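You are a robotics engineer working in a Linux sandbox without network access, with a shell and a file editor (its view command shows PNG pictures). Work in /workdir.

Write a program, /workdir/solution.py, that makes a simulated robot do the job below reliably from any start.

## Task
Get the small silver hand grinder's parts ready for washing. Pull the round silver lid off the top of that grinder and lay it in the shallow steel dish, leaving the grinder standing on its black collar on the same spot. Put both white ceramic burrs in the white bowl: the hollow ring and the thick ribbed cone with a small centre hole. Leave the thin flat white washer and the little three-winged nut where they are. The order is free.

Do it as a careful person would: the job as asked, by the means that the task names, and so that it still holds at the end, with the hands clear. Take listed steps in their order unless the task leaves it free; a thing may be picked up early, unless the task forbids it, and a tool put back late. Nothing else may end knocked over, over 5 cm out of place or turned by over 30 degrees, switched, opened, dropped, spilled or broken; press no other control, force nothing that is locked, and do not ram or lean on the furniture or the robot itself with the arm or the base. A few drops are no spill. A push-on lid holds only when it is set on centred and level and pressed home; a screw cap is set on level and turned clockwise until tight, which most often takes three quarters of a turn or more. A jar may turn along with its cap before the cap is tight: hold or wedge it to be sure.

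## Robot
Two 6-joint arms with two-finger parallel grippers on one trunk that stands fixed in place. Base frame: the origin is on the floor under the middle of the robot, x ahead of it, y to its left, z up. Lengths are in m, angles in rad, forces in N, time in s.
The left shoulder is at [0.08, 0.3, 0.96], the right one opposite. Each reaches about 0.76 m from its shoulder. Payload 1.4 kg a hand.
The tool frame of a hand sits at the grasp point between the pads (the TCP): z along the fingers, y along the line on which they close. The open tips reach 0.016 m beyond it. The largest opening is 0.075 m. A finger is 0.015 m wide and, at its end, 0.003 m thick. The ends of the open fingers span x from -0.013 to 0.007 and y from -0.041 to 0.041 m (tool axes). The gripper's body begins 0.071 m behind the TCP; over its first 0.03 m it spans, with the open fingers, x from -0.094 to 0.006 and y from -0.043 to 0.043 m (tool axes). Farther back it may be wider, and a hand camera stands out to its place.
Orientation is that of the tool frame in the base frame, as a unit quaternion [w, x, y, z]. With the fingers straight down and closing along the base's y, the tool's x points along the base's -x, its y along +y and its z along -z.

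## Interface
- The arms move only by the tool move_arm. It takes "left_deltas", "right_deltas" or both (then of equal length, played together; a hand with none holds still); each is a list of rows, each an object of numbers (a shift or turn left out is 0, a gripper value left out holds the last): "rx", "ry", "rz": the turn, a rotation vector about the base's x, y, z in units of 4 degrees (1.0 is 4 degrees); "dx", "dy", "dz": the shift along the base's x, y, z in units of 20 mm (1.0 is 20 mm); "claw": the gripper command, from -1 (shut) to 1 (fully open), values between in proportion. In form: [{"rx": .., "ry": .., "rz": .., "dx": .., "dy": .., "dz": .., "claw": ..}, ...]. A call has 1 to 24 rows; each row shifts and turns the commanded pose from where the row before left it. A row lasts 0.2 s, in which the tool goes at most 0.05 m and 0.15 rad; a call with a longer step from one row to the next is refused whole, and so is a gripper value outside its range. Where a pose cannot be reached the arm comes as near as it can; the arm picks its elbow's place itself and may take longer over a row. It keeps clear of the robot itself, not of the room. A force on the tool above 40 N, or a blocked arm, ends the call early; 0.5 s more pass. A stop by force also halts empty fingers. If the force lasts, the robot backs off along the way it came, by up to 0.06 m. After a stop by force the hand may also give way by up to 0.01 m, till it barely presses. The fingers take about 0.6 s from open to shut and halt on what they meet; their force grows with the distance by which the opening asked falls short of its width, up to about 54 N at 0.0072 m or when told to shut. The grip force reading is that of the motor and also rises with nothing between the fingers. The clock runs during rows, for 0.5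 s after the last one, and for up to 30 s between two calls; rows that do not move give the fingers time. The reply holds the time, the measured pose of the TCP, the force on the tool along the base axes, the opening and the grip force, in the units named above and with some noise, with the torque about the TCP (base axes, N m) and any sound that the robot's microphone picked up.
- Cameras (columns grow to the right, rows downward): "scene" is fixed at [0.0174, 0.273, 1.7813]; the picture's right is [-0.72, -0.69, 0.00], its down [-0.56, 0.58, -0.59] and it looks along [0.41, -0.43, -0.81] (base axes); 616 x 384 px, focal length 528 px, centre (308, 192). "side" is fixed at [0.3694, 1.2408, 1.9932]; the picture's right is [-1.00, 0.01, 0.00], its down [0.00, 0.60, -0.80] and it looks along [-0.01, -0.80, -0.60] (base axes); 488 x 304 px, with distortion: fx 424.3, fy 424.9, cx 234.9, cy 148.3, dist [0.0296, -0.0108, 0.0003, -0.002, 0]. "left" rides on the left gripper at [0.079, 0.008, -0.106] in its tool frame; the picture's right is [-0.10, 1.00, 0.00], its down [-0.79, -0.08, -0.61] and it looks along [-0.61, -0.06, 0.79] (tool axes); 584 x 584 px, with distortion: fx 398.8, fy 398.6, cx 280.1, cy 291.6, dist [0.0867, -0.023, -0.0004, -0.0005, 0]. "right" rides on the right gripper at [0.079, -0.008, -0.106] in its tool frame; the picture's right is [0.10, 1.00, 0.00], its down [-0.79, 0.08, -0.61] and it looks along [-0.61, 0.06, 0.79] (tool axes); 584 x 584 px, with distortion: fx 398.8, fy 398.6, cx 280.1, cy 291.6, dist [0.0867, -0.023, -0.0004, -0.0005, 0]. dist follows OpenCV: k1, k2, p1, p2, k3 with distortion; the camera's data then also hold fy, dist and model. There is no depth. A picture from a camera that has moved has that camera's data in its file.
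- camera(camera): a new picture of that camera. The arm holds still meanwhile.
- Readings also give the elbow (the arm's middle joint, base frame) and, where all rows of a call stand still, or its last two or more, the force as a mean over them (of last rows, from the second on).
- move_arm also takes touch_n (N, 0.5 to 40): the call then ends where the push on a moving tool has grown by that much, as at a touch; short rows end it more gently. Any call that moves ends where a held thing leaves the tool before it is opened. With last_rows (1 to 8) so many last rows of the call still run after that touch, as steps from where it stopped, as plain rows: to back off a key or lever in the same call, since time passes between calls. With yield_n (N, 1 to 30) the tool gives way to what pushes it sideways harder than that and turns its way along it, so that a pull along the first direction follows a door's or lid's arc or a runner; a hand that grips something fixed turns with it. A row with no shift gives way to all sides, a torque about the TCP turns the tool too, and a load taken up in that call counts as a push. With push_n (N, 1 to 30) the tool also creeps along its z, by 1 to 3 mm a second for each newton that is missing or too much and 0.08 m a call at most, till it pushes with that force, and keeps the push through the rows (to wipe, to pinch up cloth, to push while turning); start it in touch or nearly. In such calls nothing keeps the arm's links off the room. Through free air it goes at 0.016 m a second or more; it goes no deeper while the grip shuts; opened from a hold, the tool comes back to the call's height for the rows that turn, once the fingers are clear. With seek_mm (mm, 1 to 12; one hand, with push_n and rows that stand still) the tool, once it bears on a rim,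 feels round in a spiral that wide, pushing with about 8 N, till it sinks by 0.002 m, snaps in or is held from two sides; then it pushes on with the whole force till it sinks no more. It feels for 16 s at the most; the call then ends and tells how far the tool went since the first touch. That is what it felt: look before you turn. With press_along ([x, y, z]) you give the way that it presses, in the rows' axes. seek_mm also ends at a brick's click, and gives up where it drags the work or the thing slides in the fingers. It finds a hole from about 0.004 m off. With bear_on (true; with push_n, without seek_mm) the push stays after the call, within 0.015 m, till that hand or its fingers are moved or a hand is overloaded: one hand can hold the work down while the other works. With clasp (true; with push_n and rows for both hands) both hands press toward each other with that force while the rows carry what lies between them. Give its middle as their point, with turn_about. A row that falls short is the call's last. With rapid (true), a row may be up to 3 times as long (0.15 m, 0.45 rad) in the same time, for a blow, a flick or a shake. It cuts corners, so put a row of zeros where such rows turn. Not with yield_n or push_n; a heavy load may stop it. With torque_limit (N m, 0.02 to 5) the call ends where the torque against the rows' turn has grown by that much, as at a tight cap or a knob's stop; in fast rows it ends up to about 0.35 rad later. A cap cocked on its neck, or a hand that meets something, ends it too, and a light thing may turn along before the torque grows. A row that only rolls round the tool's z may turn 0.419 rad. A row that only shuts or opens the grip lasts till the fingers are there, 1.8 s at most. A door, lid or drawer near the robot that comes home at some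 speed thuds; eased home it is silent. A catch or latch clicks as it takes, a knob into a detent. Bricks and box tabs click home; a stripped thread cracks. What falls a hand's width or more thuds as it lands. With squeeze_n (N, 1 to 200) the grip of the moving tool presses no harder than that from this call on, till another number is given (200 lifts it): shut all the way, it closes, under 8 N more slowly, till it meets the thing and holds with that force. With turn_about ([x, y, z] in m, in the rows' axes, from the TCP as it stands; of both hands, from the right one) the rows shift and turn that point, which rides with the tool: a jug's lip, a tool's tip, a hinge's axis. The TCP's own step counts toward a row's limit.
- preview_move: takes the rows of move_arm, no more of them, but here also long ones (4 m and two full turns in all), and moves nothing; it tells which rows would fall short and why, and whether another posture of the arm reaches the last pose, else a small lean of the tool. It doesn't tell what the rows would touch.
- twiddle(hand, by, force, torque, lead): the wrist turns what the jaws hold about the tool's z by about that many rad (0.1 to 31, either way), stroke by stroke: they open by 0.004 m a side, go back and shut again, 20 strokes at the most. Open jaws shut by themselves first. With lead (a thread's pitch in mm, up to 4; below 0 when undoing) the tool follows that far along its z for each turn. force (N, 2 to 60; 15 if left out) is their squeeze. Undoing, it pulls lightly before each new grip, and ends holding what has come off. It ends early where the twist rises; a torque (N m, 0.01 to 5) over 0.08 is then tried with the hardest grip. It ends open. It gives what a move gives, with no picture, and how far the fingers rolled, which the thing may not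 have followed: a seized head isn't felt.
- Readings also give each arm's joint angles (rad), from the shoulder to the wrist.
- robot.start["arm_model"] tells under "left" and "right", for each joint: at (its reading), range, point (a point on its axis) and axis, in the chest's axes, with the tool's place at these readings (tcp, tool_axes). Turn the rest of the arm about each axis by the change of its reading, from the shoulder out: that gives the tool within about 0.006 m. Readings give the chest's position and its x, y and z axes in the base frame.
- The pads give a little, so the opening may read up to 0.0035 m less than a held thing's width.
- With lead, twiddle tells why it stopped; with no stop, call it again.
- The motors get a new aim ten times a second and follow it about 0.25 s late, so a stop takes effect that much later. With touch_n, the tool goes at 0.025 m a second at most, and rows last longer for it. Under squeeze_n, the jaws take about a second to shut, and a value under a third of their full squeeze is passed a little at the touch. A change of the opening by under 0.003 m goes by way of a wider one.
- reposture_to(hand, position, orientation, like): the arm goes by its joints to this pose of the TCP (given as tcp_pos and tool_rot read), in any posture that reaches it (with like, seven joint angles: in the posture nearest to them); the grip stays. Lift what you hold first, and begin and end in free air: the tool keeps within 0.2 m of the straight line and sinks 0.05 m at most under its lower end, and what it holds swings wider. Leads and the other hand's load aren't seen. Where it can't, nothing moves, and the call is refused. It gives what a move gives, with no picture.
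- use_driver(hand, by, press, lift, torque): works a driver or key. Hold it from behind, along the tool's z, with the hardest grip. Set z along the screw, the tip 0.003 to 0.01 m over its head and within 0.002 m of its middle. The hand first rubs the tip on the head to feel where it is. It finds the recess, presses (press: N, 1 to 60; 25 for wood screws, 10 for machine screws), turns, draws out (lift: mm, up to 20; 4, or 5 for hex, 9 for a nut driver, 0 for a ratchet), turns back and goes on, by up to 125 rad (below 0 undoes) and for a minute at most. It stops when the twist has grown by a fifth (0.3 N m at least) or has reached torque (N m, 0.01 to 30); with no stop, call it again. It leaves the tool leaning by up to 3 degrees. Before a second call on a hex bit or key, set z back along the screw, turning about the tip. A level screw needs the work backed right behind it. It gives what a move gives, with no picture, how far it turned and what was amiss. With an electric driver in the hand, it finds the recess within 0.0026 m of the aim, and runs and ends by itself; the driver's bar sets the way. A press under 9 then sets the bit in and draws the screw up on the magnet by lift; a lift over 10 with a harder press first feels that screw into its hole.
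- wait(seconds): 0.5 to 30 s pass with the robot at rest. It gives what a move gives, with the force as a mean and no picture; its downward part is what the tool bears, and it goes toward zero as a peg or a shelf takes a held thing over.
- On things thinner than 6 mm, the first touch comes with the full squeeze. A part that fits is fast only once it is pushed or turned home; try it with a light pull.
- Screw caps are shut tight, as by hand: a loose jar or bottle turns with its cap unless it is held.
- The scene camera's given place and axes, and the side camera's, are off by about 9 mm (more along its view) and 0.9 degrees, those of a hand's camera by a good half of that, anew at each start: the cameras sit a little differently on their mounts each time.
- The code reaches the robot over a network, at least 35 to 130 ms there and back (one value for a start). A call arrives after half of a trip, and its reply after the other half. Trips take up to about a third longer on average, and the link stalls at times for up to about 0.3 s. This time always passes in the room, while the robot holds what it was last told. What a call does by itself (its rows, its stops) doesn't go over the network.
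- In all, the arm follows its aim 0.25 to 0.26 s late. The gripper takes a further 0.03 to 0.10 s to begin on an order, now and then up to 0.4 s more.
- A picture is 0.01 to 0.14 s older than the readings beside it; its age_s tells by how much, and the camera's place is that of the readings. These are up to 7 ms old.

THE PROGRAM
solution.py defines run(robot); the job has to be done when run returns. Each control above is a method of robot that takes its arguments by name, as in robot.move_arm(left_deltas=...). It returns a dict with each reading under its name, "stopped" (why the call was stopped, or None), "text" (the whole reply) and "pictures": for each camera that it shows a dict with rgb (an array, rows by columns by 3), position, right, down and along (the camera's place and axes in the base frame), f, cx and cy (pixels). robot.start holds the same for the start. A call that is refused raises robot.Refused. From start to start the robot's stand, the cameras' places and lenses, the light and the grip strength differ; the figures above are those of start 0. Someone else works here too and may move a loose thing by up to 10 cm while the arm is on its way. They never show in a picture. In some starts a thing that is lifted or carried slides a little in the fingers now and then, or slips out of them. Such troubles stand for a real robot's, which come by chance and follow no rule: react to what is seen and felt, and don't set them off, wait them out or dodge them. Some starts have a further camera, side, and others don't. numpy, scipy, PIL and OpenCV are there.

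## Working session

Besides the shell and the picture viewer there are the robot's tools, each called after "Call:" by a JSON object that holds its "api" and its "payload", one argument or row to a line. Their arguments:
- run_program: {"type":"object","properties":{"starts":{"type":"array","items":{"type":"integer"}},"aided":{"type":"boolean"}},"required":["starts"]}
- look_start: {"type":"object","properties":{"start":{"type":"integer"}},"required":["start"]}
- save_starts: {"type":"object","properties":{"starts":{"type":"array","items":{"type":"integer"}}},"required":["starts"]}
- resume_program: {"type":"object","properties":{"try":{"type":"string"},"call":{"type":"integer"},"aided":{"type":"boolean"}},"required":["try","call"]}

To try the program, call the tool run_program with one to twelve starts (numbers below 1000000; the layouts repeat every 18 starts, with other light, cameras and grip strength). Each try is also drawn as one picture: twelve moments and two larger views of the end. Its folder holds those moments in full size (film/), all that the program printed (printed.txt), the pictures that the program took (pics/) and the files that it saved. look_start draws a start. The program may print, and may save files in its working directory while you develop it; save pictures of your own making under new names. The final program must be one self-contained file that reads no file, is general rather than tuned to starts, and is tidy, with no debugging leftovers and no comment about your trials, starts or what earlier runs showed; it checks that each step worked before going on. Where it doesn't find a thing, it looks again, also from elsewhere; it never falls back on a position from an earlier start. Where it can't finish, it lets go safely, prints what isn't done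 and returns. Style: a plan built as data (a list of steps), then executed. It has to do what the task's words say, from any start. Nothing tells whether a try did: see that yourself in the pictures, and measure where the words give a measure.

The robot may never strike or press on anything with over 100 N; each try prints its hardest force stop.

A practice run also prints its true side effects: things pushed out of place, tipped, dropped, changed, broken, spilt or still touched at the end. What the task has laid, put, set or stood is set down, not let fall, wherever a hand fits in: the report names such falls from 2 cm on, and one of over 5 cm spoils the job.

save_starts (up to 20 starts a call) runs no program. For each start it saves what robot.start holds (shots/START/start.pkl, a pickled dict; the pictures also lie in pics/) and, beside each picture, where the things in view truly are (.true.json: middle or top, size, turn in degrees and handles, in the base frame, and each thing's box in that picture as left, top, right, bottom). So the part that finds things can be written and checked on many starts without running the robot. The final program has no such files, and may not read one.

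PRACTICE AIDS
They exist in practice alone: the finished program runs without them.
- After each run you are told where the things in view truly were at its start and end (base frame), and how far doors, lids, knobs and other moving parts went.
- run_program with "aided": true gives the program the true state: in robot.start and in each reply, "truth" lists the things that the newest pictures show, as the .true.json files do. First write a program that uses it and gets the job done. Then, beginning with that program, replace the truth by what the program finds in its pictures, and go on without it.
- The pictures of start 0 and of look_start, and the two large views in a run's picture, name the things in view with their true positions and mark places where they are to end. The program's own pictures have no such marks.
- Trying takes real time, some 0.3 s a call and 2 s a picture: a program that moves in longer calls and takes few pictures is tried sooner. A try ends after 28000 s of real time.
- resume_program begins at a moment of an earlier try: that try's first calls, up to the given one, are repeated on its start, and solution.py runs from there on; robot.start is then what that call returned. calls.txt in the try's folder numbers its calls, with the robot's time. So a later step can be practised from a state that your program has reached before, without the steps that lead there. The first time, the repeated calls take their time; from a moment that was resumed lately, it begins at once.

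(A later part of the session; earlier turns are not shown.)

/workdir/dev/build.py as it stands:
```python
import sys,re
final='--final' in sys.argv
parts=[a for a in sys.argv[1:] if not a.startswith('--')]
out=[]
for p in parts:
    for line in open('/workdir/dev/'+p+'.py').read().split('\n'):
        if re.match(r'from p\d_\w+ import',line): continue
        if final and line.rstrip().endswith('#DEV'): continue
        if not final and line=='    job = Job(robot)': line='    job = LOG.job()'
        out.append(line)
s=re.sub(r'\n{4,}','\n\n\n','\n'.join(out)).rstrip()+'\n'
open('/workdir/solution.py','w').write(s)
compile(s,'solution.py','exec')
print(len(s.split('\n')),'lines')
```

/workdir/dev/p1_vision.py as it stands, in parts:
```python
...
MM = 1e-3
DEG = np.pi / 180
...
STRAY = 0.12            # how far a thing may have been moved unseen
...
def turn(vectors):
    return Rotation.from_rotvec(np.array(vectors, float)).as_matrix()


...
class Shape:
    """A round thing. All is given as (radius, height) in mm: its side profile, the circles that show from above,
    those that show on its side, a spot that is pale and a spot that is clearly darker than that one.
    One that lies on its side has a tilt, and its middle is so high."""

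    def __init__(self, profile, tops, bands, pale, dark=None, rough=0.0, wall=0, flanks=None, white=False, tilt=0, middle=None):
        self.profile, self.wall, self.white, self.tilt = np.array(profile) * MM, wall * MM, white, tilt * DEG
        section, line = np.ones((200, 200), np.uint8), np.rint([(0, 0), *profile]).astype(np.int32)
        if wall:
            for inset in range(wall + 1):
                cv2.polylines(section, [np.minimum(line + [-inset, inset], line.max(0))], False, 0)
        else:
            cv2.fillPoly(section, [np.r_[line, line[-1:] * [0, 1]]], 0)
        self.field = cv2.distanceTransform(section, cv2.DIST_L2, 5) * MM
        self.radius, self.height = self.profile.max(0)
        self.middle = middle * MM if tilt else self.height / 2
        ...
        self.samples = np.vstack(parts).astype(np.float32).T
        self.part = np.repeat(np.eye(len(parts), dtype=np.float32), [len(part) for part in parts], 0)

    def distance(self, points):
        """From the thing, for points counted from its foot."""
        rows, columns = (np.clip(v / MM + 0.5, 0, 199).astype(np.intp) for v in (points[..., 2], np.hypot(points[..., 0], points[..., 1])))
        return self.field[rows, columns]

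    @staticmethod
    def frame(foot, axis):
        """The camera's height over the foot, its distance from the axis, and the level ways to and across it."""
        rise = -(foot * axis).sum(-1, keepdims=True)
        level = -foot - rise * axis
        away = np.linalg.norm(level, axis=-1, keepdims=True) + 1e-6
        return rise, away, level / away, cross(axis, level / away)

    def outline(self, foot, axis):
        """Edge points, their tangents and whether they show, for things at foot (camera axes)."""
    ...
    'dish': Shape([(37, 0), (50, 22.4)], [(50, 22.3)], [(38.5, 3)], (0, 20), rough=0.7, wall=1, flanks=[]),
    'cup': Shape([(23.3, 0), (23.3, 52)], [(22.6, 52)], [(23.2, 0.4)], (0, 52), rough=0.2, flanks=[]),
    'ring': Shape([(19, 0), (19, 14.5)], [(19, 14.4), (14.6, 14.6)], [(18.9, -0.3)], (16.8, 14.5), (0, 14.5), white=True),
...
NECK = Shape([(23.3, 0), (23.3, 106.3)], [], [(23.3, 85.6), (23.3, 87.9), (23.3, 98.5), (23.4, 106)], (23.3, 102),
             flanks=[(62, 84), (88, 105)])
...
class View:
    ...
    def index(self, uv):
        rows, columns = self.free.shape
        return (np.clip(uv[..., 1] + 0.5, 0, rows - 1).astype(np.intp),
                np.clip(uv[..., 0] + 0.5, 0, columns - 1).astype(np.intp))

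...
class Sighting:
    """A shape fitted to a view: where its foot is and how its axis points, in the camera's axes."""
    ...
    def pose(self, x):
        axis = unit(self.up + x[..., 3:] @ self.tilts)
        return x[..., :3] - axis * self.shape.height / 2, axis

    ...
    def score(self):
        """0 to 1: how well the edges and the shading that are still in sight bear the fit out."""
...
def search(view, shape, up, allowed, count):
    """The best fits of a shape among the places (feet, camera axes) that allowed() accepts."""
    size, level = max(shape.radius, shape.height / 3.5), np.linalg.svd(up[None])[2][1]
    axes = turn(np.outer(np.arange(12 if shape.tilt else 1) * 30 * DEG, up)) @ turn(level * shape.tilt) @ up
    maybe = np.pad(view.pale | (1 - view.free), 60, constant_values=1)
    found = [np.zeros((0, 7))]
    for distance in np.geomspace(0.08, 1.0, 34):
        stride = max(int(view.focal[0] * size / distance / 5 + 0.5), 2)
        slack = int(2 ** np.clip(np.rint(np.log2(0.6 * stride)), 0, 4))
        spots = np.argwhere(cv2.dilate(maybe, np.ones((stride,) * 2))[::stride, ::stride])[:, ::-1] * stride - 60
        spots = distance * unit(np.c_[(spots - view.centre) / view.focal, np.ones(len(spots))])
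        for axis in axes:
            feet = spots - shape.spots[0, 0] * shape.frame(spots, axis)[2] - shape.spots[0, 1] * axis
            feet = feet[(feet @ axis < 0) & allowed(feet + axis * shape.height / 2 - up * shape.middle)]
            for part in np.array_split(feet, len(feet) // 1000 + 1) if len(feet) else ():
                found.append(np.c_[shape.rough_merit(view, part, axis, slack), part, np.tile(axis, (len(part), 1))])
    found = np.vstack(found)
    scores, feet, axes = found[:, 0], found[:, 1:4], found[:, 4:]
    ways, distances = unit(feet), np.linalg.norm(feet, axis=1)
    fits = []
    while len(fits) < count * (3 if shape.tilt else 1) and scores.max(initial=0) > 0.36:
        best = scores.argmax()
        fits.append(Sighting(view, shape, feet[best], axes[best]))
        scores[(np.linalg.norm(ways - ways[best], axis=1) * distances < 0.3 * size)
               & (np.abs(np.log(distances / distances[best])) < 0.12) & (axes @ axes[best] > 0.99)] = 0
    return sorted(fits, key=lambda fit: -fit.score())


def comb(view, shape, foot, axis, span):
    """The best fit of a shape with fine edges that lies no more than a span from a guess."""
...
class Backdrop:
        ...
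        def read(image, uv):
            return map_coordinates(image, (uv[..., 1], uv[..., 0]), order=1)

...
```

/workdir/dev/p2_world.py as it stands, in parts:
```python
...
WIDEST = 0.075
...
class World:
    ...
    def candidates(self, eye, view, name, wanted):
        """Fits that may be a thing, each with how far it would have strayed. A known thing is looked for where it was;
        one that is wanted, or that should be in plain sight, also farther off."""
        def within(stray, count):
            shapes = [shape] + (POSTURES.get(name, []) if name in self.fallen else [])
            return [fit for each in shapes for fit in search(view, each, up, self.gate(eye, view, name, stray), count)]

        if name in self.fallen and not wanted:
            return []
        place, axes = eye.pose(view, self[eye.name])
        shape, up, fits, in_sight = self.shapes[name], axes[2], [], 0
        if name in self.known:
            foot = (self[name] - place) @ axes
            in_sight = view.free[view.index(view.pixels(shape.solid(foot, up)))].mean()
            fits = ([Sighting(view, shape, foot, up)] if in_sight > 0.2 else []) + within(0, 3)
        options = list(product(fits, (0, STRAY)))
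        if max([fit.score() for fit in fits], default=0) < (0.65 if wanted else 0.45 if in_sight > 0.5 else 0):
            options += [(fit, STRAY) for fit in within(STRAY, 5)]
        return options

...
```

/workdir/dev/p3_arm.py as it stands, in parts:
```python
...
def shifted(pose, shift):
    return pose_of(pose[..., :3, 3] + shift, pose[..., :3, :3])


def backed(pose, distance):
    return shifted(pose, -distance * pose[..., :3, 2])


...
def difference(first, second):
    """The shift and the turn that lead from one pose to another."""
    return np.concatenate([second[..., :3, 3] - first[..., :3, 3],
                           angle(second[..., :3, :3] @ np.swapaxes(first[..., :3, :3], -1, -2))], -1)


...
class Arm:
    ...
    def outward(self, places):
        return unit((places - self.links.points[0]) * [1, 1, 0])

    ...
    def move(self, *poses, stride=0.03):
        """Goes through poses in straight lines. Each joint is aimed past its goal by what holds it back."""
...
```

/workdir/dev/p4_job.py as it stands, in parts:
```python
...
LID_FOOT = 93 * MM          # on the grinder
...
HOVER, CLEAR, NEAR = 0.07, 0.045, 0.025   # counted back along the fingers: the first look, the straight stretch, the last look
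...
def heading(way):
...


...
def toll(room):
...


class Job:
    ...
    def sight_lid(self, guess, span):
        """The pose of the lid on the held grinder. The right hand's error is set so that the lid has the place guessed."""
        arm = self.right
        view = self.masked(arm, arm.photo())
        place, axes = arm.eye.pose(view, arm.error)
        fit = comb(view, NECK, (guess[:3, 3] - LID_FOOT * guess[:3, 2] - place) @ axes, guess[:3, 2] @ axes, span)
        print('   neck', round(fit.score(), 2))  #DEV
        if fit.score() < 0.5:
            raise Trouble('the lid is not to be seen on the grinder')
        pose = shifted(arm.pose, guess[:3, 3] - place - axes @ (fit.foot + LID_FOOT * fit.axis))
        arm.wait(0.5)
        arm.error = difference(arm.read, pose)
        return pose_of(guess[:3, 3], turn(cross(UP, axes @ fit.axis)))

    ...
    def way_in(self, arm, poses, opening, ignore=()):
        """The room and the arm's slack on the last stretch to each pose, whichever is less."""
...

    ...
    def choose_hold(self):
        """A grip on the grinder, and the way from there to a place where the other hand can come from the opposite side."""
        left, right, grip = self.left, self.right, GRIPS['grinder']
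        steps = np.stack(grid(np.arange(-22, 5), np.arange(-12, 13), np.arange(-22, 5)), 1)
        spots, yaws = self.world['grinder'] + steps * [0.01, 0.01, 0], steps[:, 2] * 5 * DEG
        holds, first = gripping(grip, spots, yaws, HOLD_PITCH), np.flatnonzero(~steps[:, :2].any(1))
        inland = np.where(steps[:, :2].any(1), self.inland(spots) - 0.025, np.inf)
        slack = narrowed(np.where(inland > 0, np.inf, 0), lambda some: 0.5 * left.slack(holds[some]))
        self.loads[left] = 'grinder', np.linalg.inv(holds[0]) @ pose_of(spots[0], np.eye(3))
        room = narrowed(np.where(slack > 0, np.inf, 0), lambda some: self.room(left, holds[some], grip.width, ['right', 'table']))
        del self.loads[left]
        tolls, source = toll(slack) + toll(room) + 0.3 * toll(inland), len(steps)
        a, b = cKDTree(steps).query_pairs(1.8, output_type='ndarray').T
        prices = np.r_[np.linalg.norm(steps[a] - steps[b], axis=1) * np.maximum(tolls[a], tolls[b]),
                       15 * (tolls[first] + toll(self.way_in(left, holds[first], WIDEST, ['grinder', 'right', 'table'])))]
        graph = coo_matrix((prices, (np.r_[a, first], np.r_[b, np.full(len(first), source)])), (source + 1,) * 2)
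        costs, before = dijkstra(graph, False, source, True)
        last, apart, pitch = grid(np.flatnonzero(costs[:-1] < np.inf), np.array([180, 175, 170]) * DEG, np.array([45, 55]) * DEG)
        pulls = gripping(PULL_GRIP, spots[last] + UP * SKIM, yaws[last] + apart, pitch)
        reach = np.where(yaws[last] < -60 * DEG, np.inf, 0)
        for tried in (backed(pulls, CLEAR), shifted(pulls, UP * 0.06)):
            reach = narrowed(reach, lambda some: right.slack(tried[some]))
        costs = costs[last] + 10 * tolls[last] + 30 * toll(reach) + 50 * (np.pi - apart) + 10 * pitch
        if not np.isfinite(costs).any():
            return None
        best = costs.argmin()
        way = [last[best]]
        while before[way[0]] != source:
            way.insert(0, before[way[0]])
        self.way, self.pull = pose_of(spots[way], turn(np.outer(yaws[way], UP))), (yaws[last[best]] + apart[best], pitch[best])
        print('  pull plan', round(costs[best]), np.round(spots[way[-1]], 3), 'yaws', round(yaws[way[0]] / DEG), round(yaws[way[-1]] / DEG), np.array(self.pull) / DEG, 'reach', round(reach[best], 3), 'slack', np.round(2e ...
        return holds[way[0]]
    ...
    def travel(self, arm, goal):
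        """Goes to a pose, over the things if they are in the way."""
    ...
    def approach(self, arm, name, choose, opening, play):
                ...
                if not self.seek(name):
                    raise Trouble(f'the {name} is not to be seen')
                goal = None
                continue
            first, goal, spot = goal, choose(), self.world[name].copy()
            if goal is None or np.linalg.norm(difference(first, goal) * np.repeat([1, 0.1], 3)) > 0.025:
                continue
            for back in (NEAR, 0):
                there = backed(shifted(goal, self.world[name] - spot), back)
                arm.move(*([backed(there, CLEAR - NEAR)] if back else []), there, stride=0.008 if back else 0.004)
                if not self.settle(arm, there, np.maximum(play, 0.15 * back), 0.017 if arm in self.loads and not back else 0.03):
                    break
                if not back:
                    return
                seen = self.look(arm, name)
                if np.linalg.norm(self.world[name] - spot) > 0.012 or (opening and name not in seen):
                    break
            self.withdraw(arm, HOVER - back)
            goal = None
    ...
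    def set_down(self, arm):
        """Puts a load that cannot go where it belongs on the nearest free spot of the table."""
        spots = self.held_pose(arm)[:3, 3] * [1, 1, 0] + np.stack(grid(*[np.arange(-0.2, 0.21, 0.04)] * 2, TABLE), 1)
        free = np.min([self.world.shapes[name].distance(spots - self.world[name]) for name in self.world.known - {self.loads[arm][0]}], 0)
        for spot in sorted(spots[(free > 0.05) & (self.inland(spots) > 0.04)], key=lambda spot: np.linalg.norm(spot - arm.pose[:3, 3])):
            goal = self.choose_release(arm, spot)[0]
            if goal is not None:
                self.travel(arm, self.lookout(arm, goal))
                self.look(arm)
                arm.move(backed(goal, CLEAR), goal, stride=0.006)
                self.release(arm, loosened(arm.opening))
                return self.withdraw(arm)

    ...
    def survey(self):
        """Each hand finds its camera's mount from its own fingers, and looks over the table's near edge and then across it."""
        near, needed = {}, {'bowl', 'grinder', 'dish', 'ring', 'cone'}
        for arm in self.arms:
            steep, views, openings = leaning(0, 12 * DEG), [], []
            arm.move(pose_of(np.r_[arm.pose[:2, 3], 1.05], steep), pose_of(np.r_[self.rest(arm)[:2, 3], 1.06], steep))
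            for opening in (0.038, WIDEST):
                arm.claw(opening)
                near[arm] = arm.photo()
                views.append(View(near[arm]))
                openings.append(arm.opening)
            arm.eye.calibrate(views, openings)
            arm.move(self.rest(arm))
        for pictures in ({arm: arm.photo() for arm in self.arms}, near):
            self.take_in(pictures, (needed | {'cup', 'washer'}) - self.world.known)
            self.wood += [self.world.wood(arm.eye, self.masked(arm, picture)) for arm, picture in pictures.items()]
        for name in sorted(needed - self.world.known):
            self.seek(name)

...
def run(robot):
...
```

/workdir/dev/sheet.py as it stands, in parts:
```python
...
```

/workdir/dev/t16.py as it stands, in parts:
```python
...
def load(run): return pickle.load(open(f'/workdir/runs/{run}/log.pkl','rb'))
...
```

View /workdir/dev/z.png

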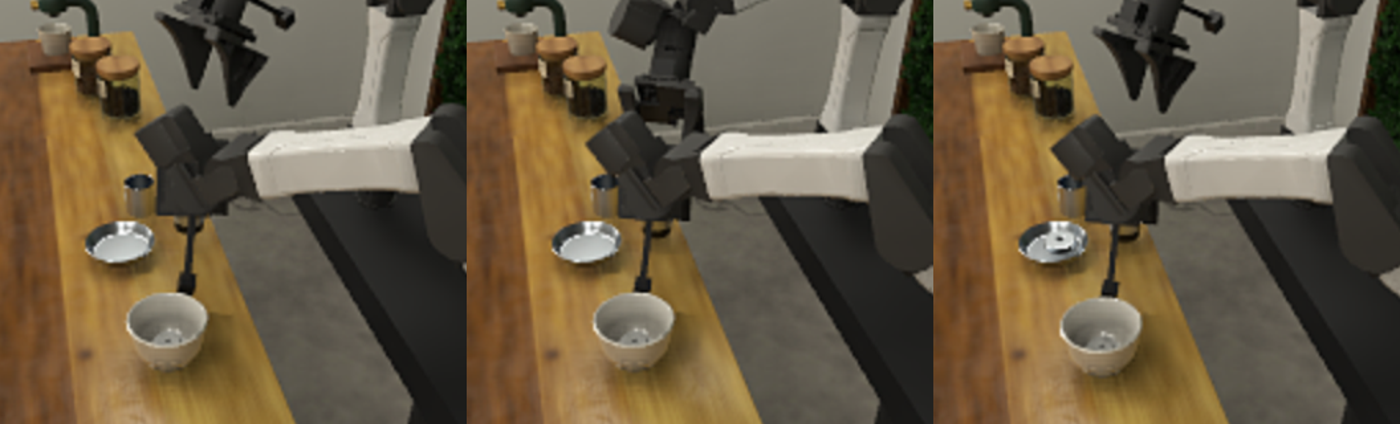

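```bash
cd /workdir/dev; cat > t61.py <<'E'
import sys,pickle,glob,re,numpy as np
for d in sorted(sum((glob.glob(f'/workdir/runs/{p}*') for p in sys.argv[1:]),[])):
    L=pickle.load(open(d+'/log.pkl','rb')); T=open(d+'/trace.txt').read()
    plan=re.findall(r'pull plan (\d+) \[(.*?)\] yaws (\S+) (\S+) \[(.*?)\]',T)[-1]
    a=int(re.findall(r'(\d+) STEP lay',T)[0]); b=int(re.findall(r'(\d+) STEP stand',T)[0])
    last=None; bumps=[]
    for i,(n,kw,r) in enumerate(L):
        if 'left_tcp_pos' not in r: continue
        p=np.array(r['left_tcp_pos'])
        if a<i<b and 'right_deltas' in kw and np.linalg.norm(p-last)>0.0015: bumps.append((i,round(np.linalg.norm(p-last)*1e3)))
        last=p
    S=T[T.index('STEP lay'):]
    print(d[-11:],plan[0],plan[1].split()[:2],plan[2:4],plan[4],re.findall(r'goal dish .*?\] (.*)',S)[-1:],[round(float(x)*1e3) for x in re.findall(r'travel right \S+ \S+ (\S+)',S)],bumps,'R' if 'REACH' in S else '')
E
python3 t61.py 028_ 030_ 039_ 040_ 2>&1 | tr -d "'" | cut -c1-150
```

```text
028_start26 78 [0.409, -0.09] (-10, -85) 85. 55. [yaw 14 pitch 54] [38, 39, 38, 79] [] 
028_start27 86 [0.45, -0.098] (-10, -85) 85. 55. [yaw 13 pitch 54] [39, 41, 75] [] 
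028_start28 81 [0.41, -0.08] (-10, -90) 85. 55. [yaw 13 pitch 54] [37, 38, 86] [] 
028_start29 90 [0.459, -0.082] (-10, -90) 80. 55. [yaw 12 pitch 54] [39, 39, 78, 117, 121] [] R
028_start30 78 [0.407, -0.087] (-10, -85) 85. 55. [] [125, 138, 135, 148, 112, 111, 103, 108, 110, 121, 110, 113, 103, 107, 110, 121, 110, 115, 103, 1
028_start31 89 [0.456, -0.089] (-10, -85) 85. 55. [yaw 14 pitch 54] [39, 42, 74] [] 
028_start32 74 [0.409, -0.088] (-10, -85) 90. 55. [yaw 14 pitch 54] [39, 44, 81] [] 
028_start33 97 [0.461, -0.082] (-10, -90) 80. 55. [yaw 12 pitch 54] [38, 44, 76, 89, 39, 39, 79] [] 
028_start34 74 [0.407, -0.091] (-10, -85) 90. 55. [yaw 9 pitch 54] [39, 37, 79] [] 
028_start35 77 [0.408, -0.09] (-10, -85) 85. 55. [yaw 13 pitch 54] [39, 37, 84, 119, 121] [] 
028_start36 61 [0.482, -0.091] (-75, -100) 80. 55. [yaw 2 pitch 54] [38, 34, 56] [] 
028_start37 82 [0.458, -0.093] (-10, -85) 85. 55. [yaw 12 pitch 54] [39, 37, 63] [] 
030_start27 88 [0.452, -0.084] (-10, -90) 85. 55. [yaw 13 pitch 54] [39, 44, 77] [] 
030_start30 78 [0.41, -0.089] (-10, -85) 85. 55. [yaw 14 pitch 54] [39, 40, 78] [] 
030_start32 74 [0.411, -0.086] (-10, -85) 90. 55. [yaw 12 pitch 54] [39, 35, 80] [] 
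030_start33 100 [0.46, -0.081] (-10, -90) 80. 55. [yaw 12 pitch 54] [39, 70, 72, 73] [(140, 2)] 
030_start36 65 [0.48, -0.081] (-75, -95) 80. 55. [yaw 17 pitch 54] [38, 34, 39, 41, 69] [] 
030_start38 75 [0.408, -0.087] (-10, -85) 85. 55. [yaw 14 pitch 54] [39, 39, 81] [] 
030_start39 59 [0.499, -0.1] (-75, -95) 80. 55. [yaw 15 pitch 54] [39, 39, 39, 65, 74, 95, 77, 91, 113, 124, 95, 95] [] 
030_start40 102 [0.456, -0.081] (-10, -90) 80. 55. [yaw 13 pitch 54] [39, 41, 77] [] 
030_start41 76 [0.41, -0.09] (-10, -85) 85. 55. [yaw 13 pitch 54] [39, 41, 78] [] 
030_start42 58 [0.491, -0.1] (-75, -95) 80. 55. [yaw 18 pitch 54] [39, 24, 41] [] 
039_start27 87 [0.45, -0.099] (-10, -85) 85. 55. [yaw 13 pitch 54] [39, 40, 64] [] 
039_start33 97 [0.46, -0.083] (-10, -90) 80. 55. [yaw 12 pitch 54] [39, 41, 79] [] 
039_start36 64 [0.5, -0.092] (-75, -95) 75. 55. [yaw 16 pitch 54] [39, 40, 63] [] 
039_start43 82 [0.457, -0.089] (-10, -85) 85. 55. [yaw 12 pitch 54] [39, 41, 73] [] 
040_start44 78 [0.41, -0.089] (-10, -85) 85. 55. [yaw -1 pitch 54] [38, 37, 32, 59] [] 
040_start45 91 [0.446, -0.082] (-10, -90) 85. 55. [yaw 13 pitch 54] [39, 39, 80] [] 
040_start46 81 [0.41, -0.191] (-10, -105) 65. 55. [yaw 14 pitch 14] [15, 3, 1] [(137, 11), (143, 9), (144, 3), (147, 3)] R
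040_start47 90 [0.456, -0.083] (-10, -90) 80. 55. [yaw -33 pitch 54] [27, 19, 56] [] R
040_start48 80 [0.409, -0.088] (-10, -85) 85. 55. [yaw 14 pitch 54] [39, 38, 81] [] 
040_start49 87 [0.456, -0.09] (-10, -85) 85. 55. [yaw 13 pitch 54] [39, 42, 74] [] 
040_start50 77 [0.41, -0.087] (-10, -85) 90. 55. [yaw 14 pitch 54] [39, 35, 34, 65] [] 
040_start51 96 [0.459, -0.081] (-10, -90) 80. 55. [yaw 12 pitch 54] [38, 42, 74] [] 
040_start52 75 [0.518, -0.093] (-75, -100) 75. 55. [yaw 16 pitch 54] [39, 28, 45] [] 
040_start53 79 [0.408, -0.08] (-10, -90) 85. 55. [yaw 14 pitch 54] [39, 37, 80] [] 
040_start54 63 [0.493, -0.094] (-75, -95) 75. 55. [yaw 17 pitch 54] [39, 38, 29, 52] [] 
040_start55 81 [0.457, -0.093] (-10, -85) 85. 55. [yaw 12 pitch 54] [39, 40, 74] [] 
```

```bash
cd /workdir/dev; cat show.py | head -30; python3 - <<'E'
import subprocess
from PIL import Image
ims=[]
for r,i in (('040_start54',69),('040_start52',109),('040_start47',47),('040_start48',46),('030_start39',84),('028_start35',138),('039_start36',60),('030_start32',118)):
    subprocess.run(['python3','show.py','1','360',r,str(i)]); ims.append(Image.open('z.png').copy())
o=Image.new('RGB',(1440,720))
for k,im in enumerate(ims): o.paste(im,(k%4*360,k//4*360))
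o.save('z.png')
E
```

```text
import sys,pickle
from p4_job import *
from sheet import sheet
def load(run):
    d=f'/workdir/runs/{run}/';return pickle.load(open(d+'log.pkl','rb')),{n['i']:n for n in pickle.load(open(d+'notes.pkl','rb'))}
def pic(log,notes,i,k=1):
    name,p=list(log[i][2]['pictures'].items())[0];v=View(p);im=cv2.resize(v.rgb[...,::-1],None,fx=k,fy=k).copy()
    for n,(foot,axis,cov,note) in notes.get(i,{'fits':{}})['fits'].items():
        P,T,sh=SHAPES[n].outline(foot,axis)
        for u in v.pixels(P)[sh]: cv2.circle(im,tuple(np.round((u+.5)*k-.5).astype(int)),2,(0,255,0),-1)
    if im.shape[0]==im.shape[1]: im=np.ascontiguousarray(im[::-1,::-1])
    cv2.putText(im,f'{i} {name}',(5,22),0,0.8,(0,255,255),2)
    return im
if __name__=='__main__':
    cols,w=int(sys.argv[1]),int(sys.argv[2]);ims=[]
    for a in sys.argv[3:]:
        if 'start' in a: log,notes=load(a)
        else: ims.append(pic(log,notes,int(a)))
    sheet(ims,'z.png',cols,w,rot=False)
```

View /workdir/dev/z.png

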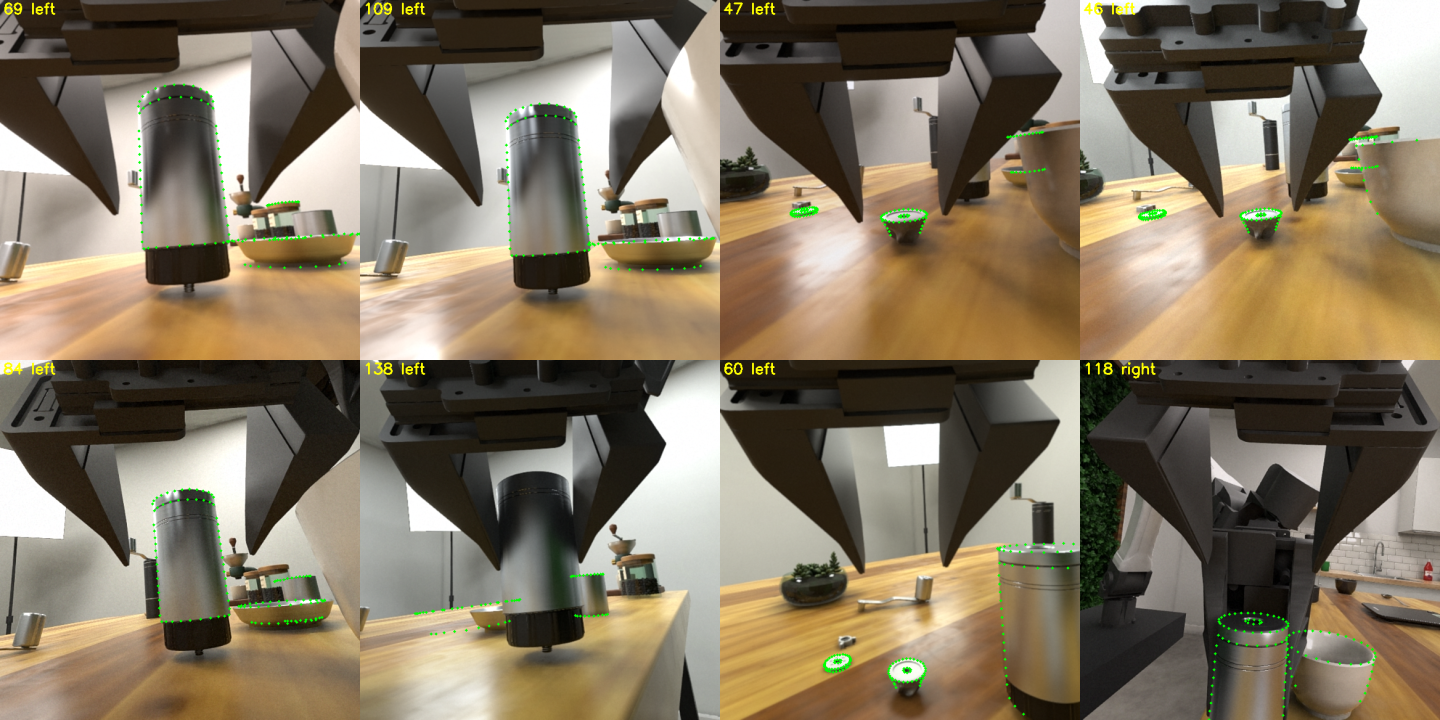

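```bash
cd /workdir/dev; python3 - <<'E'
import pickle,glob,collections,numpy as np
S=collections.defaultdict(list)
for d in sorted(sum((glob.glob(f'/workdir/runs/{p}*') for p in ('028_','030_','039_','040_')),[])):
    done=set()
    for n in pickle.load(open(d+'/notes.pkl','rb'))[:2]:
        for k,f in n['fits'].items():
            if k not in done: S[k].append(round(float(f[3][0]),2)); done.add(k)
for k,v in S.items(): print(k,len(v),sorted(v)[:8])
E
sed -n '/ 77 STEP pull/,/ 140 STEP/p' ../runs/040_start45/trace.txt | grep "neck\|lid miss\|Trouble\|pull room\|held" | tail -9 | cut -c1-170; grep -h " neck" ../runs/039*/trace.txt ../runs/040*/trace.txt | awk '{print $3}' | sort -n | head -12 | tr '\n' ' '; python3 show.py 2 500 040_start45 105 $(grep " neck" ../runs/040_start45/trace.txt | sed -n 2p | awk '{print $1}')
```

```text
dish 38 [0.58, 0.62, 0.63, 0.65, 0.66, 0.67, 0.68, 0.7]
cone 38 [0.7, 0.72, 0.73, 0.74, 0.74, 0.75, 0.76, 0.76]
ring 38 [0.69, 0.8, 0.82, 0.82, 0.82, 0.83, 0.83, 0.83]
bowl 37 [0.43, 0.53, 0.54, 0.57, 0.58, 0.6, 0.6, 0.62]
grinder 38 [0.39, 0.44, 0.46, 0.47, 0.48, 0.49, 0.53, 0.53]
washer 37 [0.43, 0.53, 0.54, 0.55, 0.55, 0.56, 0.56, 0.56]
cup 37 [0.57, 0.58, 0.65, 0.65, 0.67, 0.7, 0.71, 0.73]
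125    lid miss [-0.   2.7 -0.6] tilt [ 6.4 -5.2] error [ 1.9  6.5  4.5 -1.7 -2.1  3.5]
154    held 0.71 1 in hand [-0.4 -0.1  0.4  0.1 -0.5 -0.1] foot [-179.4   -9.6    7.2] tilt [0.09 0.01] ([0.444, -0.076, 0.963], 8)
159    held 0.73 1 in hand [-0.2 -0.2  0.2  0.2 -0.1 -0.3] foot [-170.7  -18.5    6.9] tilt [ 0.6  -0.45] ([0.454, -0.088, 0.964], 6)
164    held 0.76 1 in hand [-0.2 -0.3  0.2  0.1 -0.1 -0.3] foot [-139.8  -20.6    9.5] tilt [-0.04 -0.  ] ([0.486, -0.091, 0.968], 4)
166    held 0.78 1 in hand [-0.2 -0.2  0.2  0.1 -0.2 -0.2] foot [-90.6 -20.3  11.5] tilt [-0.43 -0.31] ([0.539, -0.089, 0.971], 1)
168    held 0.77 1 in hand [-0.2 -0.2  0.1  0.1 -0.1 -0.2] foot [-40.1 -20.8  11.4] tilt [0.32 0.62] ([0.589, -0.091, 0.97], 2)
170    held 0.76 1 in hand [ 0.  -0.2 -0.2  0.1  0.2 -0.2] foot [-0.2 -0.2  9.4] tilt [0.01 0.11] ([0.629, -0.07, 0.969], 1)
171    held 0.79 1 in hand [-0.  -0.2 -0.   0.1  0.1 -0.2] foot [-1.4 -0.4  7.9] tilt [0.92 0.24] ([0.629, -0.07, 0.969], 1)
175    held 0.76 1 in hand [-0.  -0.2 -0.1  0.1  0.1 -0.3] foot [-0.1 -0.4 -0.1] tilt [ 0.29 -0.11] ([0.63, -0.071, 0.961], 0)
0.41 0.63 0.73 0.74 0.74 0.75 0.76 0.77 0.77 0.78 0.79 0.79 
```

View /workdir/dev/z.png

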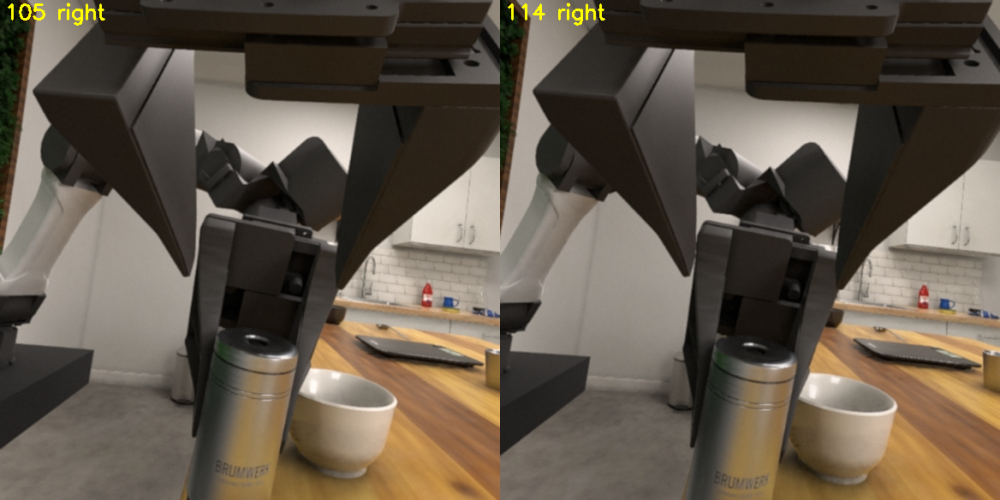

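```bash
cd /workdir/dev; for f in p1_vision p2_world p3_arm p4_job; do cp $f.py old33_$f.py; done; cat > ed.py <<'E'
def edit(path, pairs):
    s=open(path).read()
    for a,b in pairs:
        assert s.count(a)==1,(path,a,s.count(a))
        s=s.replace(a,b)
    open(path,'w').write(s)
E
python3 - <<'E'
from ed import edit
edit('p1_vision.py',[
('''    One that lies on its side has a tilt, and its middle is so high."""

    def __init__(self, profile, tops, bands, pale, dark=None, rough=0.0, wall=0, flanks=None, white=False, tilt=0, middle=None):
        self.profile, self.wall, self.white, self.tilt = np.array(profile) * MM, wall * MM, white, tilt * DEG
''','''    One that lies on its side has a tilt, and its middle is so high. One that is easily mistaken has a least score."""

    def __init__(self, profile, tops, bands, pale, dark=None, rough=0.0, wall=0, flanks=None, white=False, tilt=0, middle=None, least=0):
        self.profile, self.wall, self.white, self.tilt, self.least = np.array(profile) * MM, wall * MM, white, tilt * DEG, least
'''),
("(0, 52), rough=0.2, flanks=[]),","(0, 52), rough=0.2, flanks=[], least=0.62),"),
])
edit('p2_world.py',[
('''        one that is wanted, or that should be in plain sight, also farther off."""''',
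 '''        one that is wanted, or that should be in plain sight from above, also farther off."""'''),
('''            fits = ([Sighting(view, shape, foot, up)] if in_sight > 0.2 else []) + within(0, 3)
''','''            fits = ([Sighting(view, shape, foot, up)] if in_sight > 0.2 else []) + within(0, 3)
            rise, away = shape.frame(foot, up)[:2]
            if not wanted and rise - shape.height < 0.25 * away:
                return [(fit, 0) for fit in fits]
'''),
("for fit in within(STRAY, 5)]","for fit in within(STRAY, 5) if fit.score() > shape.least]"),
])
edit('p4_job.py',[
("near, needed = {}, {'bowl', 'grinder', 'dish', 'ring', 'cone'}","near, needed = {}, {'bowl', 'grinder', 'dish', 'ring', 'cone', 'cup'}"),
("(needed | {'cup', 'washer'}) - self.world.known","(needed | {'washer'}) - self.world.known"),
('''        fit = comb(view, NECK, (guess[:3, 3] - LID_FOOT * guess[:3, 2] - place) @ axes, guess[:3, 2] @ axes, span)
        print('   neck', round(fit.score(), 2))  #DEV
''','''        fits = []
        for axis in turn(np.outer([0, -7, 7], [0, 0, DEG])) @ (guess[:3, 2] @ axes):
            fits.append(comb(view, NECK, (guess[:3, 3] - place) @ axes - LID_FOOT * axis, axis, span))
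            if fits[-1].score() > 0.7:
                break
        fit = max(fits, key=Sighting.score)
        print('   neck', [round(fit.score(), 2) for fit in fits])  #DEV
'''),
('''        prices = np.r_[np.linalg.norm(steps[a] - steps[b], axis=1) * np.maximum(tolls[a], tolls[b]),
                       15 * (tolls[first] + toll(self.way_in(left, holds[first], WIDEST, ['grinder', 'right', 'table'])))]
''','''        entries = tolls[first] + toll(self.way_in(left, holds[first], WIDEST, ['grinder', 'right', 'table']))
        prices = np.r_[np.linalg.norm(steps[a] - steps[b], axis=1) * np.maximum(tolls[a], tolls[b]),
                       15 * entries + 8 * np.abs(yaws[first] - heading(left.pose[:3, 2]))]
'''),
('''        costs = costs[last] + 10 * tolls[last] + 30 * toll(reach) + 50 * (np.pi - apart) + 10 * pitch
''','''        lane = self.world['dish'] - np.outer(np.linspace(0, 0.16, 17), right.outward(self.world['dish']))
        blocking = cKDTree(lane).query(spots[last])[0] < 0.085
        costs = costs[last] + 10 * tolls[last] + 30 * toll(reach) + 50 * (np.pi - apart) + 10 * pitch + 100 * blocking
'''),
('''"""A grip on the grinder, and the way from there to a place where the other hand can come from the opposite side."""''',
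'''"""A grip on the grinder, and the way from there to a place where the other hand can come from the opposite side
        and still has a free lane to the dish."""'''),
('''                there = backed(shifted(goal, self.world[name] - spot), back)
                arm.move(*([backed(there, CLEAR - NEAR)] if back else []), there, stride=0.008 if back else 0.004)
''','''                there = backed(shifted(goal, self.world[name] - spot), back)
                self.close_in(arm, there, back)
'''),
('''                arm.move(*([backed(there, CLEAR - NEAR)] if back else []), there, stride=0.008 if back else 0.004)
''','''                self.close_in(arm, there, back)
'''),
('''    @staticmethod
    def settle(''','''    def close_in(self, arm, pose, back):
        """Goes slowly to a pose that is so far back from a goal, and enters the last stretch along the fingers."""
        if not back:
            return arm.move(pose, stride=0.004)
        entry = backed(pose, CLEAR - back)
        if np.linalg.norm(difference(arm.pose, entry)[:2]) > 0.05:
            self.travel(arm, entry)
        arm.move(entry, pose, stride=0.008)

    @staticmethod
    def settle('''),
('''                arm.move(backed(goal, CLEAR), goal, stride=0.006)
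                self.release''','''                self.close_in(arm, backed(goal, NEAR), NEAR)
                self.close_in(arm, goal, 0)
                self.release'''),
])
E
python3 build.py p1_vision p2_world p3_arm p4_job logger
```

```text
1687 lines
```

Call:
{"api": "run_program", "payload": {
  "starts": [45,46,52,56,57,60],
  "aided": true
}}

```text
start 45: the program ran to its end; ended at 269 s after 163 calls; force stops 0; side effects: none; picture: runs/041_start45/film.png
truly, at the start (base frame, m): small coffee grinder middle [0.63, -0.07, 0.961], turned 90.0 degrees; small grinder cone burr middle [0.64, 0.05, 0.908], turned 90.0 degrees; white cupping bowl middle [0.53, 0.03, 0.929], turned 90.0 degrees; small grinder ring burr middle [0.6, 0.13, 0.907], turned 90.0 degrees; small grinder catch cup middle [0.515, -0.296, 0.926], turned 90.0 degrees; steel parts dish middle [0.56, -0.19, 0.912], turned 90.0 degrees; dark roast jar middle [0.5, -0.64, 0.947], turned 90.0 degrees; coffee press middle [0.54, 0.63, 0.986], turned 110.0 degrees; dark roast jar lid middle [0.5, -0.64, 0.996], turned 90.0 degrees; small grinder lid middle [0.63, -0.07, 1.0], turned 90.0 degrees; plunger middle [0.549, 0.605, 1.023], turned 110.0 degrees
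truly, at the end (base frame, m): small coffee grinder middle [0.631, -0.071, 0.961], turned 90.0 degrees; small grinder cone burr middle [0.531, 0.029, 0.915], turned 78.0 degrees; white cupping bowl middle [0.528, 0.03, 0.929], turned 91.0 degrees; small grinder ring burr middle [0.532, 0.029, 0.914], turned 80.0 degrees; small grinder catch cup middle [0.515, -0.296, 0.926], turned 90.0 degrees; small grinder lid middle [0.558, -0.188, 0.913], turned -61.0 degrees; steel parts dish middle [0.56, -0.19, 0.912], turned 90.0 degrees; plunger middle [0.549, 0.605, 1.023], turned 110.0 degrees; dark roast jar lid middle [0.5, -0.64, 0.996], turned 90.0 degrees
truly, parts that move: small grinder crank knob turns from 0 (shut) to 360 (open) degrees: -0 at the start, -0 to -0 on the way, -0 at the end; small grinder shaft turns from 0 (shut) to 360 (open) degrees: -0 at the start, -0.1 to 0.2 on the way, 0.2 at the end; tall grinder crank knob turns from 0 (shut) to 360 (open) degrees: 0 at the start, 0 to 0 on the way, 0 at the end

start 46: the program ran to its end; ended at 283 s after 160 calls; force stops 0; side effects: none; picture: runs/041_start46/film.png
truly, at the start (base frame, m): small coffee grinder middle [0.58, -0.07, 0.961], turned 90.0 degrees; small grinder cone burr middle [0.59, 0.05, 0.908], turned 90.0 degrees; white cupping bowl middle [0.48, 0.03, 0.929], turned 90.0 degrees; small grinder ring burr middle [0.55, 0.13, 0.907], turned 90.0 degrees; small grinder catch cup middle [0.465, -0.296, 0.926], turned 90.0 degrees; steel parts dish middle [0.51, -0.19, 0.912], turned 90.0 degrees; small grinder lid middle [0.58, -0.07, 1.0], turned 90.0 degrees; dark roast jar middle [0.45, -0.64, 0.947], turned 90.0 degrees; coffee press middle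 [0.49, 0.63, 0.986], turned 110.0 degrees; dark roast jar lid middle [0.45, -0.64, 0.996], turned 90.0 degrees; plunger middle [0.499, 0.605, 1.023], turned 110.0 degrees
truly, at the end (base frame, m): small coffee grinder middle [0.581, -0.071, 0.961], turned 90.0 degrees; small grinder cone burr middle [0.479, 0.032, 0.915], turned 118.0 degrees; white cupping bowl middle [0.48, 0.03, 0.929], turned 90.0 degrees; small grinder ring burr middle [0.478, 0.032, 0.914], turned 76.0 degrees; small grinder catch cup middle [0.465, -0.296, 0.926], turned 90.0 degrees; small grinder lid middle [0.511, -0.191, 0.913], turned -55.0 degrees; steel parts dish middle [0.51, -0.19, 0.912], turned 90.0 degrees; plunger middle [0.499, 0.605, 1.023], turned 110.0 degrees; dark roast jar lid middle [0.45, -0.64, 0.996], turned 90.0 degrees; coffee press middle [0.49, 0.63, 0.986], turned 110.0 degrees
truly, parts that move: small grinder crank knob turns from 0 (shut) to 360 (open) degrees: -0 at the start, -0 to -0 on the way, -0 at the end; small grinder shaft turns from 0 (shut) to 360 (open) degrees: -0 at the start, -0.1 to 0.1 on the way, -0.1 at the end; tall grinder crank knob turns from 0 (shut) to 360 (open) degrees: 0 at the start, 0 to 0 on the way, 0 at the end

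start 52: the program ran to its end; ended at 296 s after 176 calls; force stops 0; side effects: none; picture: runs/041_start52/film.png
truly, at the start (base frame, m): small coffee grinder middle [0.58, -0.07, 0.961], turned 90.0 degrees; small grinder cone burr middle [0.59, 0.05, 0.908], turned 90.0 degrees; white cupping bowl middle [0.48, 0.03, 0.929], turned 90.0 degrees; small grinder ring burr middle [0.55, 0.13, 0.907], turned 90.0 degrees; small grinder catch cup middle [0.465, -0.296, 0.926], turned 90.0 degrees; steel parts dish middle [0.51, -0.19, 0.912], turned 90.0 degrees; dark roast jar middle [0.45, -0.64, 0.947], turned 90.0 degrees; coffee press middle [0.49, 0.63, 0.986], turned 110.0 degrees; small grinder lid middle [0.58, -0.07, 1.0], turned 90.0 degrees; dark roast jar lid middle [0.45, -0.64, 0.996], turned 90.0 degrees; plunger middle [0.499, 0.605, 1.023], turned 110.0 degrees
truly, at the end (base frame, m): small coffee grinder middle [0.58, -0.069, 0.961], turned 90.0 degrees; small grinder cone burr middle [0.478, 0.031, 0.915], turned 122.0 degrees; white cupping bowl middle [0.48, 0.03, 0.929], turned 90.0 degrees; small grinder ring burr middle [0.478, 0.03, 0.914], turned 77.0 degrees; small grinder catch cup middle [0.465, -0.296, 0.926], turned 90.0 degrees; small grinder lid middle [0.509, -0.188, 0.913], turned -61.0 degrees; steel parts dish middle [0.51, -0.19, 0.912], turned 90.0 degrees; plunger middle [0.499, 0.605, 1.023], turned 110.0 degrees; dark roast jar lid middle [0.45, -0.64, 0.996], turned 90.0 degrees
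truly, parts that move: small grinder crank knob turns from 0 (shut) to 360 (open) degrees: -0 at the start, -0 to -0 on the way, -0 at the end; small grinder shaft turns from 0 (shut) to 360 (open) degrees: -0 at the start, -0 to 0.1 on the way, 0 at the end; tall grinder crank knob turns from 0 (shut) to 360 (open) degrees: 0 at the start, 0 to 0 on the way, 0 at the end

start 56: the program ran to its end; ended at 302 s after 180 calls; force stops 0; side effects: none; picture: runs/041_start56/film.png
truly, at the start (base frame, m): small coffee grinder middle [0.58, -0.07, 0.961], turned 90.0 degrees; small grinder cone burr middle [0.59, 0.05, 0.908], turned 90.0 degrees; white cupping bowl middle [0.48, 0.03, 0.929], turned 90.0 degrees; small grinder ring burr middle [0.55, 0.13, 0.907], turned 90.0 degrees; small grinder catch cup middle [0.465, -0.296, 0.926], turned 90.0 degrees; steel parts dish middle [0.51, -0.19, 0.912], turned 90.0 degrees; dark roast jar middle [0.45, -0.64, 0.947], turned 90.0 degrees; small grinder lid middle [0.58, -0.07, 1.0], turned 90.0 degrees; coffee press middle [0.49, 0.63, 0.986], turned 110.0 degrees; dark roast jar lid middle [0.45, -0.64, 0.996], turned 90.0 degrees
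truly, at the end (base frame, m): small coffee grinder middle [0.58, -0.07, 0.961], turned 90.0 degrees; small grinder cone burr middle [0.479, 0.034, 0.92], turned 117.0 degrees; white cupping bowl middle [0.479, 0.034, 0.929], turned 96.0 degrees; small grinder ring burr middle [0.475, 0.035, 0.914], turned 82.0 degrees; small grinder catch cup middle [0.465, -0.296, 0.926], turned 90.0 degrees; small grinder lid middle [0.511, -0.191, 0.913], turned -55.0 degrees; steel parts dish middle [0.51, -0.19, 0.912], turned 90.0 degrees; dark roast jar lid middle [0.45, -0.64, 0.996], turned 90.0 degrees; coffee press middle [0.49, 0.63, 0.986], turned 110.0 degrees
truly, parts that move: small grinder crank knob turns from 0 (shut) to 360 (open) degrees: -0 at the start, -0 to -0 on the way, -0 at the end; small grinder shaft turns from 0 (shut) to 360 (open) degrees: -0 at the start, -0 to 0.1 on the way, 0.1 at the end; tall grinder crank knob turns from 0 (shut) to 360 (open) degrees: 0 at the start, 0 to 0 on the way, 0 at the end

start 57: the program ran to its end; ended at 243 s after 141 calls; force stops 0; side effects: none; picture: runs/041_start57/film.png
truly, at the start (base frame, m): small coffee grinder middle [0.53, -0.07, 0.961], turned 90.0 degrees; small grinder cone burr middle [0.54, 0.05, 0.908], turned 90.0 degrees; white cupping bowl middle [0.43, 0.03, 0.929], turned 90.0 degrees; small grinder ring burr middle [0.5, 0.13, 0.907], turned 90.0 degrees; dark roast jar lid middle [0.4, -0.64, 0.996], turned 90.0 degrees; dark roast jar middle [0.4, -0.64, 0.947], turned 90.0 degrees; small grinder catch cup middle [0.415, -0.296, 0.926], turned 90.0 degrees; plunger middle [0.449, 0.605, 1.023], turned 110.0 degrees; coffee press middle [0.44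, 0.63, 0.986], turned 110.0 degrees; light roast jar lid middle [0.44, -0.75, 0.996], turned 90.0 degrees; light roast jar middle [0.44, -0.75, 0.947], turned 90.0 degrees; steel parts dish middle [0.46, -0.19, 0.912], turned 90.0 degrees; small grinder lid middle [0.53, -0.07, 1.0], turned 90.0 degrees
truly, at the end (base frame, m): small coffee grinder middle [0.53, -0.069, 0.961], turned 90.0 degrees; small grinder cone burr middle [0.429, 0.031, 0.915], turned 76.0 degrees; white cupping bowl middle [0.43, 0.03, 0.929], turned 90.0 degrees; small grinder ring burr middle [0.43, 0.03, 0.914], turned 76.0 degrees; small grinder catch cup middle [0.415, -0.296, 0.926], turned 90.0 degrees; small grinder lid middle [0.463, -0.188, 0.913], turned 7.0 degrees; steel parts dish middle [0.46, -0.19, 0.912], turned 90.0 degrees; plunger middle [0.449, 0.605, 1.023], turned 110.0 degrees; coffee press middle [0.44, 0.63, 0.986], turned 110.0 degrees; dark roast jar lid middle [0.4, -0.64, 0.996], turned 90.0 degrees; small grinder crank knob middle [0.748, -0.169, 0.923], turned to -0.0 degrees (shut 0.0, open 360.0)
truly, parts that move: small grinder crank knob turns from 0 (shut) to 360 (open) degrees: -0 at the start, -0 to -0 on the way, -0 at the end; small grinder shaft turns from 0 (shut) to 360 (open) degrees: -0 at the start, -0 to 0.3 on the way, 0.3 at the end; tall grinder crank knob turns from 0 (shut) to 360 (open) degrees: 0 at the start, 0 to 0 on the way, 0 at the end

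start 60: the program ran to its end; ended at 258 s after 154 calls; force stops 0; side effects: none; picture: runs/041_start60/film.png
truly, at the start (base frame, m): small coffee grinder middle [0.53, -0.07, 0.961], turned 90.0 degrees; small grinder cone burr middle [0.54, 0.05, 0.908], turned 90.0 degrees; white cupping bowl middle [0.43, 0.03, 0.929], turned 90.0 degrees; small grinder ring burr middle [0.5, 0.13, 0.907], turned 90.0 degrees; dark roast jar lid middle [0.4, -0.64, 0.996], turned 90.0 degrees; dark roast jar middle [0.4, -0.64, 0.947], turned 90.0 degrees; small grinder catch cup middle [0.415, -0.296, 0.926], turned 90.0 degrees; plunger middle [0.449, 0.605, 1.023], turned 110.0 degrees; coffee press middle [0.44, 0.63, 0.986], turned 110.0 degrees; light roast jar lid middle [0.44, -0.75, 0.996], turned 90.0 degrees; steel parts dish middle [0.46, -0.19, 0.912], turned 90.0 degrees; small grinder lid middle [0.53, -0.07, 1.0], turned 90.0 degrees
truly, at the end (base frame, m): small coffee grinder middle [0.531, -0.071, 0.961], turned 92.0 degrees; small grinder cone burr middle [0.429, 0.031, 0.915], turned 73.0 degrees; white cupping bowl middle [0.43, 0.03, 0.929], turned 90.0 degrees; small grinder ring burr middle [0.43, 0.03, 0.914], turned 75.0 degrees; small grinder catch cup middle [0.415, -0.296, 0.926], turned 90.0 degrees; small grinder lid middle [0.465, -0.189, 0.913], turned 1.0 degrees; steel parts dish middle [0.461, -0.19, 0.912], turned 90.0 degrees; plunger middle [0.449, 0.605, 1.023], turned 110.0 degrees; coffee press middle [0.44, 0.63, 0.986], turned 110.0 degrees; dark roast jar lid middle [0.4, -0.64, 0.996], turned 90.0 degrees; small grinder crank knob middle [0.748, -0.169, 0.923], turned to -0.0 degrees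 (shut 0.0, open 360.0); small grinder click washer middle [0.675, 0.008, 0.902], turned 105.0 degrees
truly, parts that move: small grinder crank knob turns from 0 (shut) to 360 (open) degrees: -0 at the start, -0 to -0 on the way, -0 at the end; small grinder shaft turns from 0 (shut) to 360 (open) degrees: -0 at the start, -0.1 to 0.1 on the way, -0.1 at the end; tall grinder crank knob turns from 0 (shut) to 360 (open) degrees: 0 at the start, 0 to 0 on the way, 0 at the end
```

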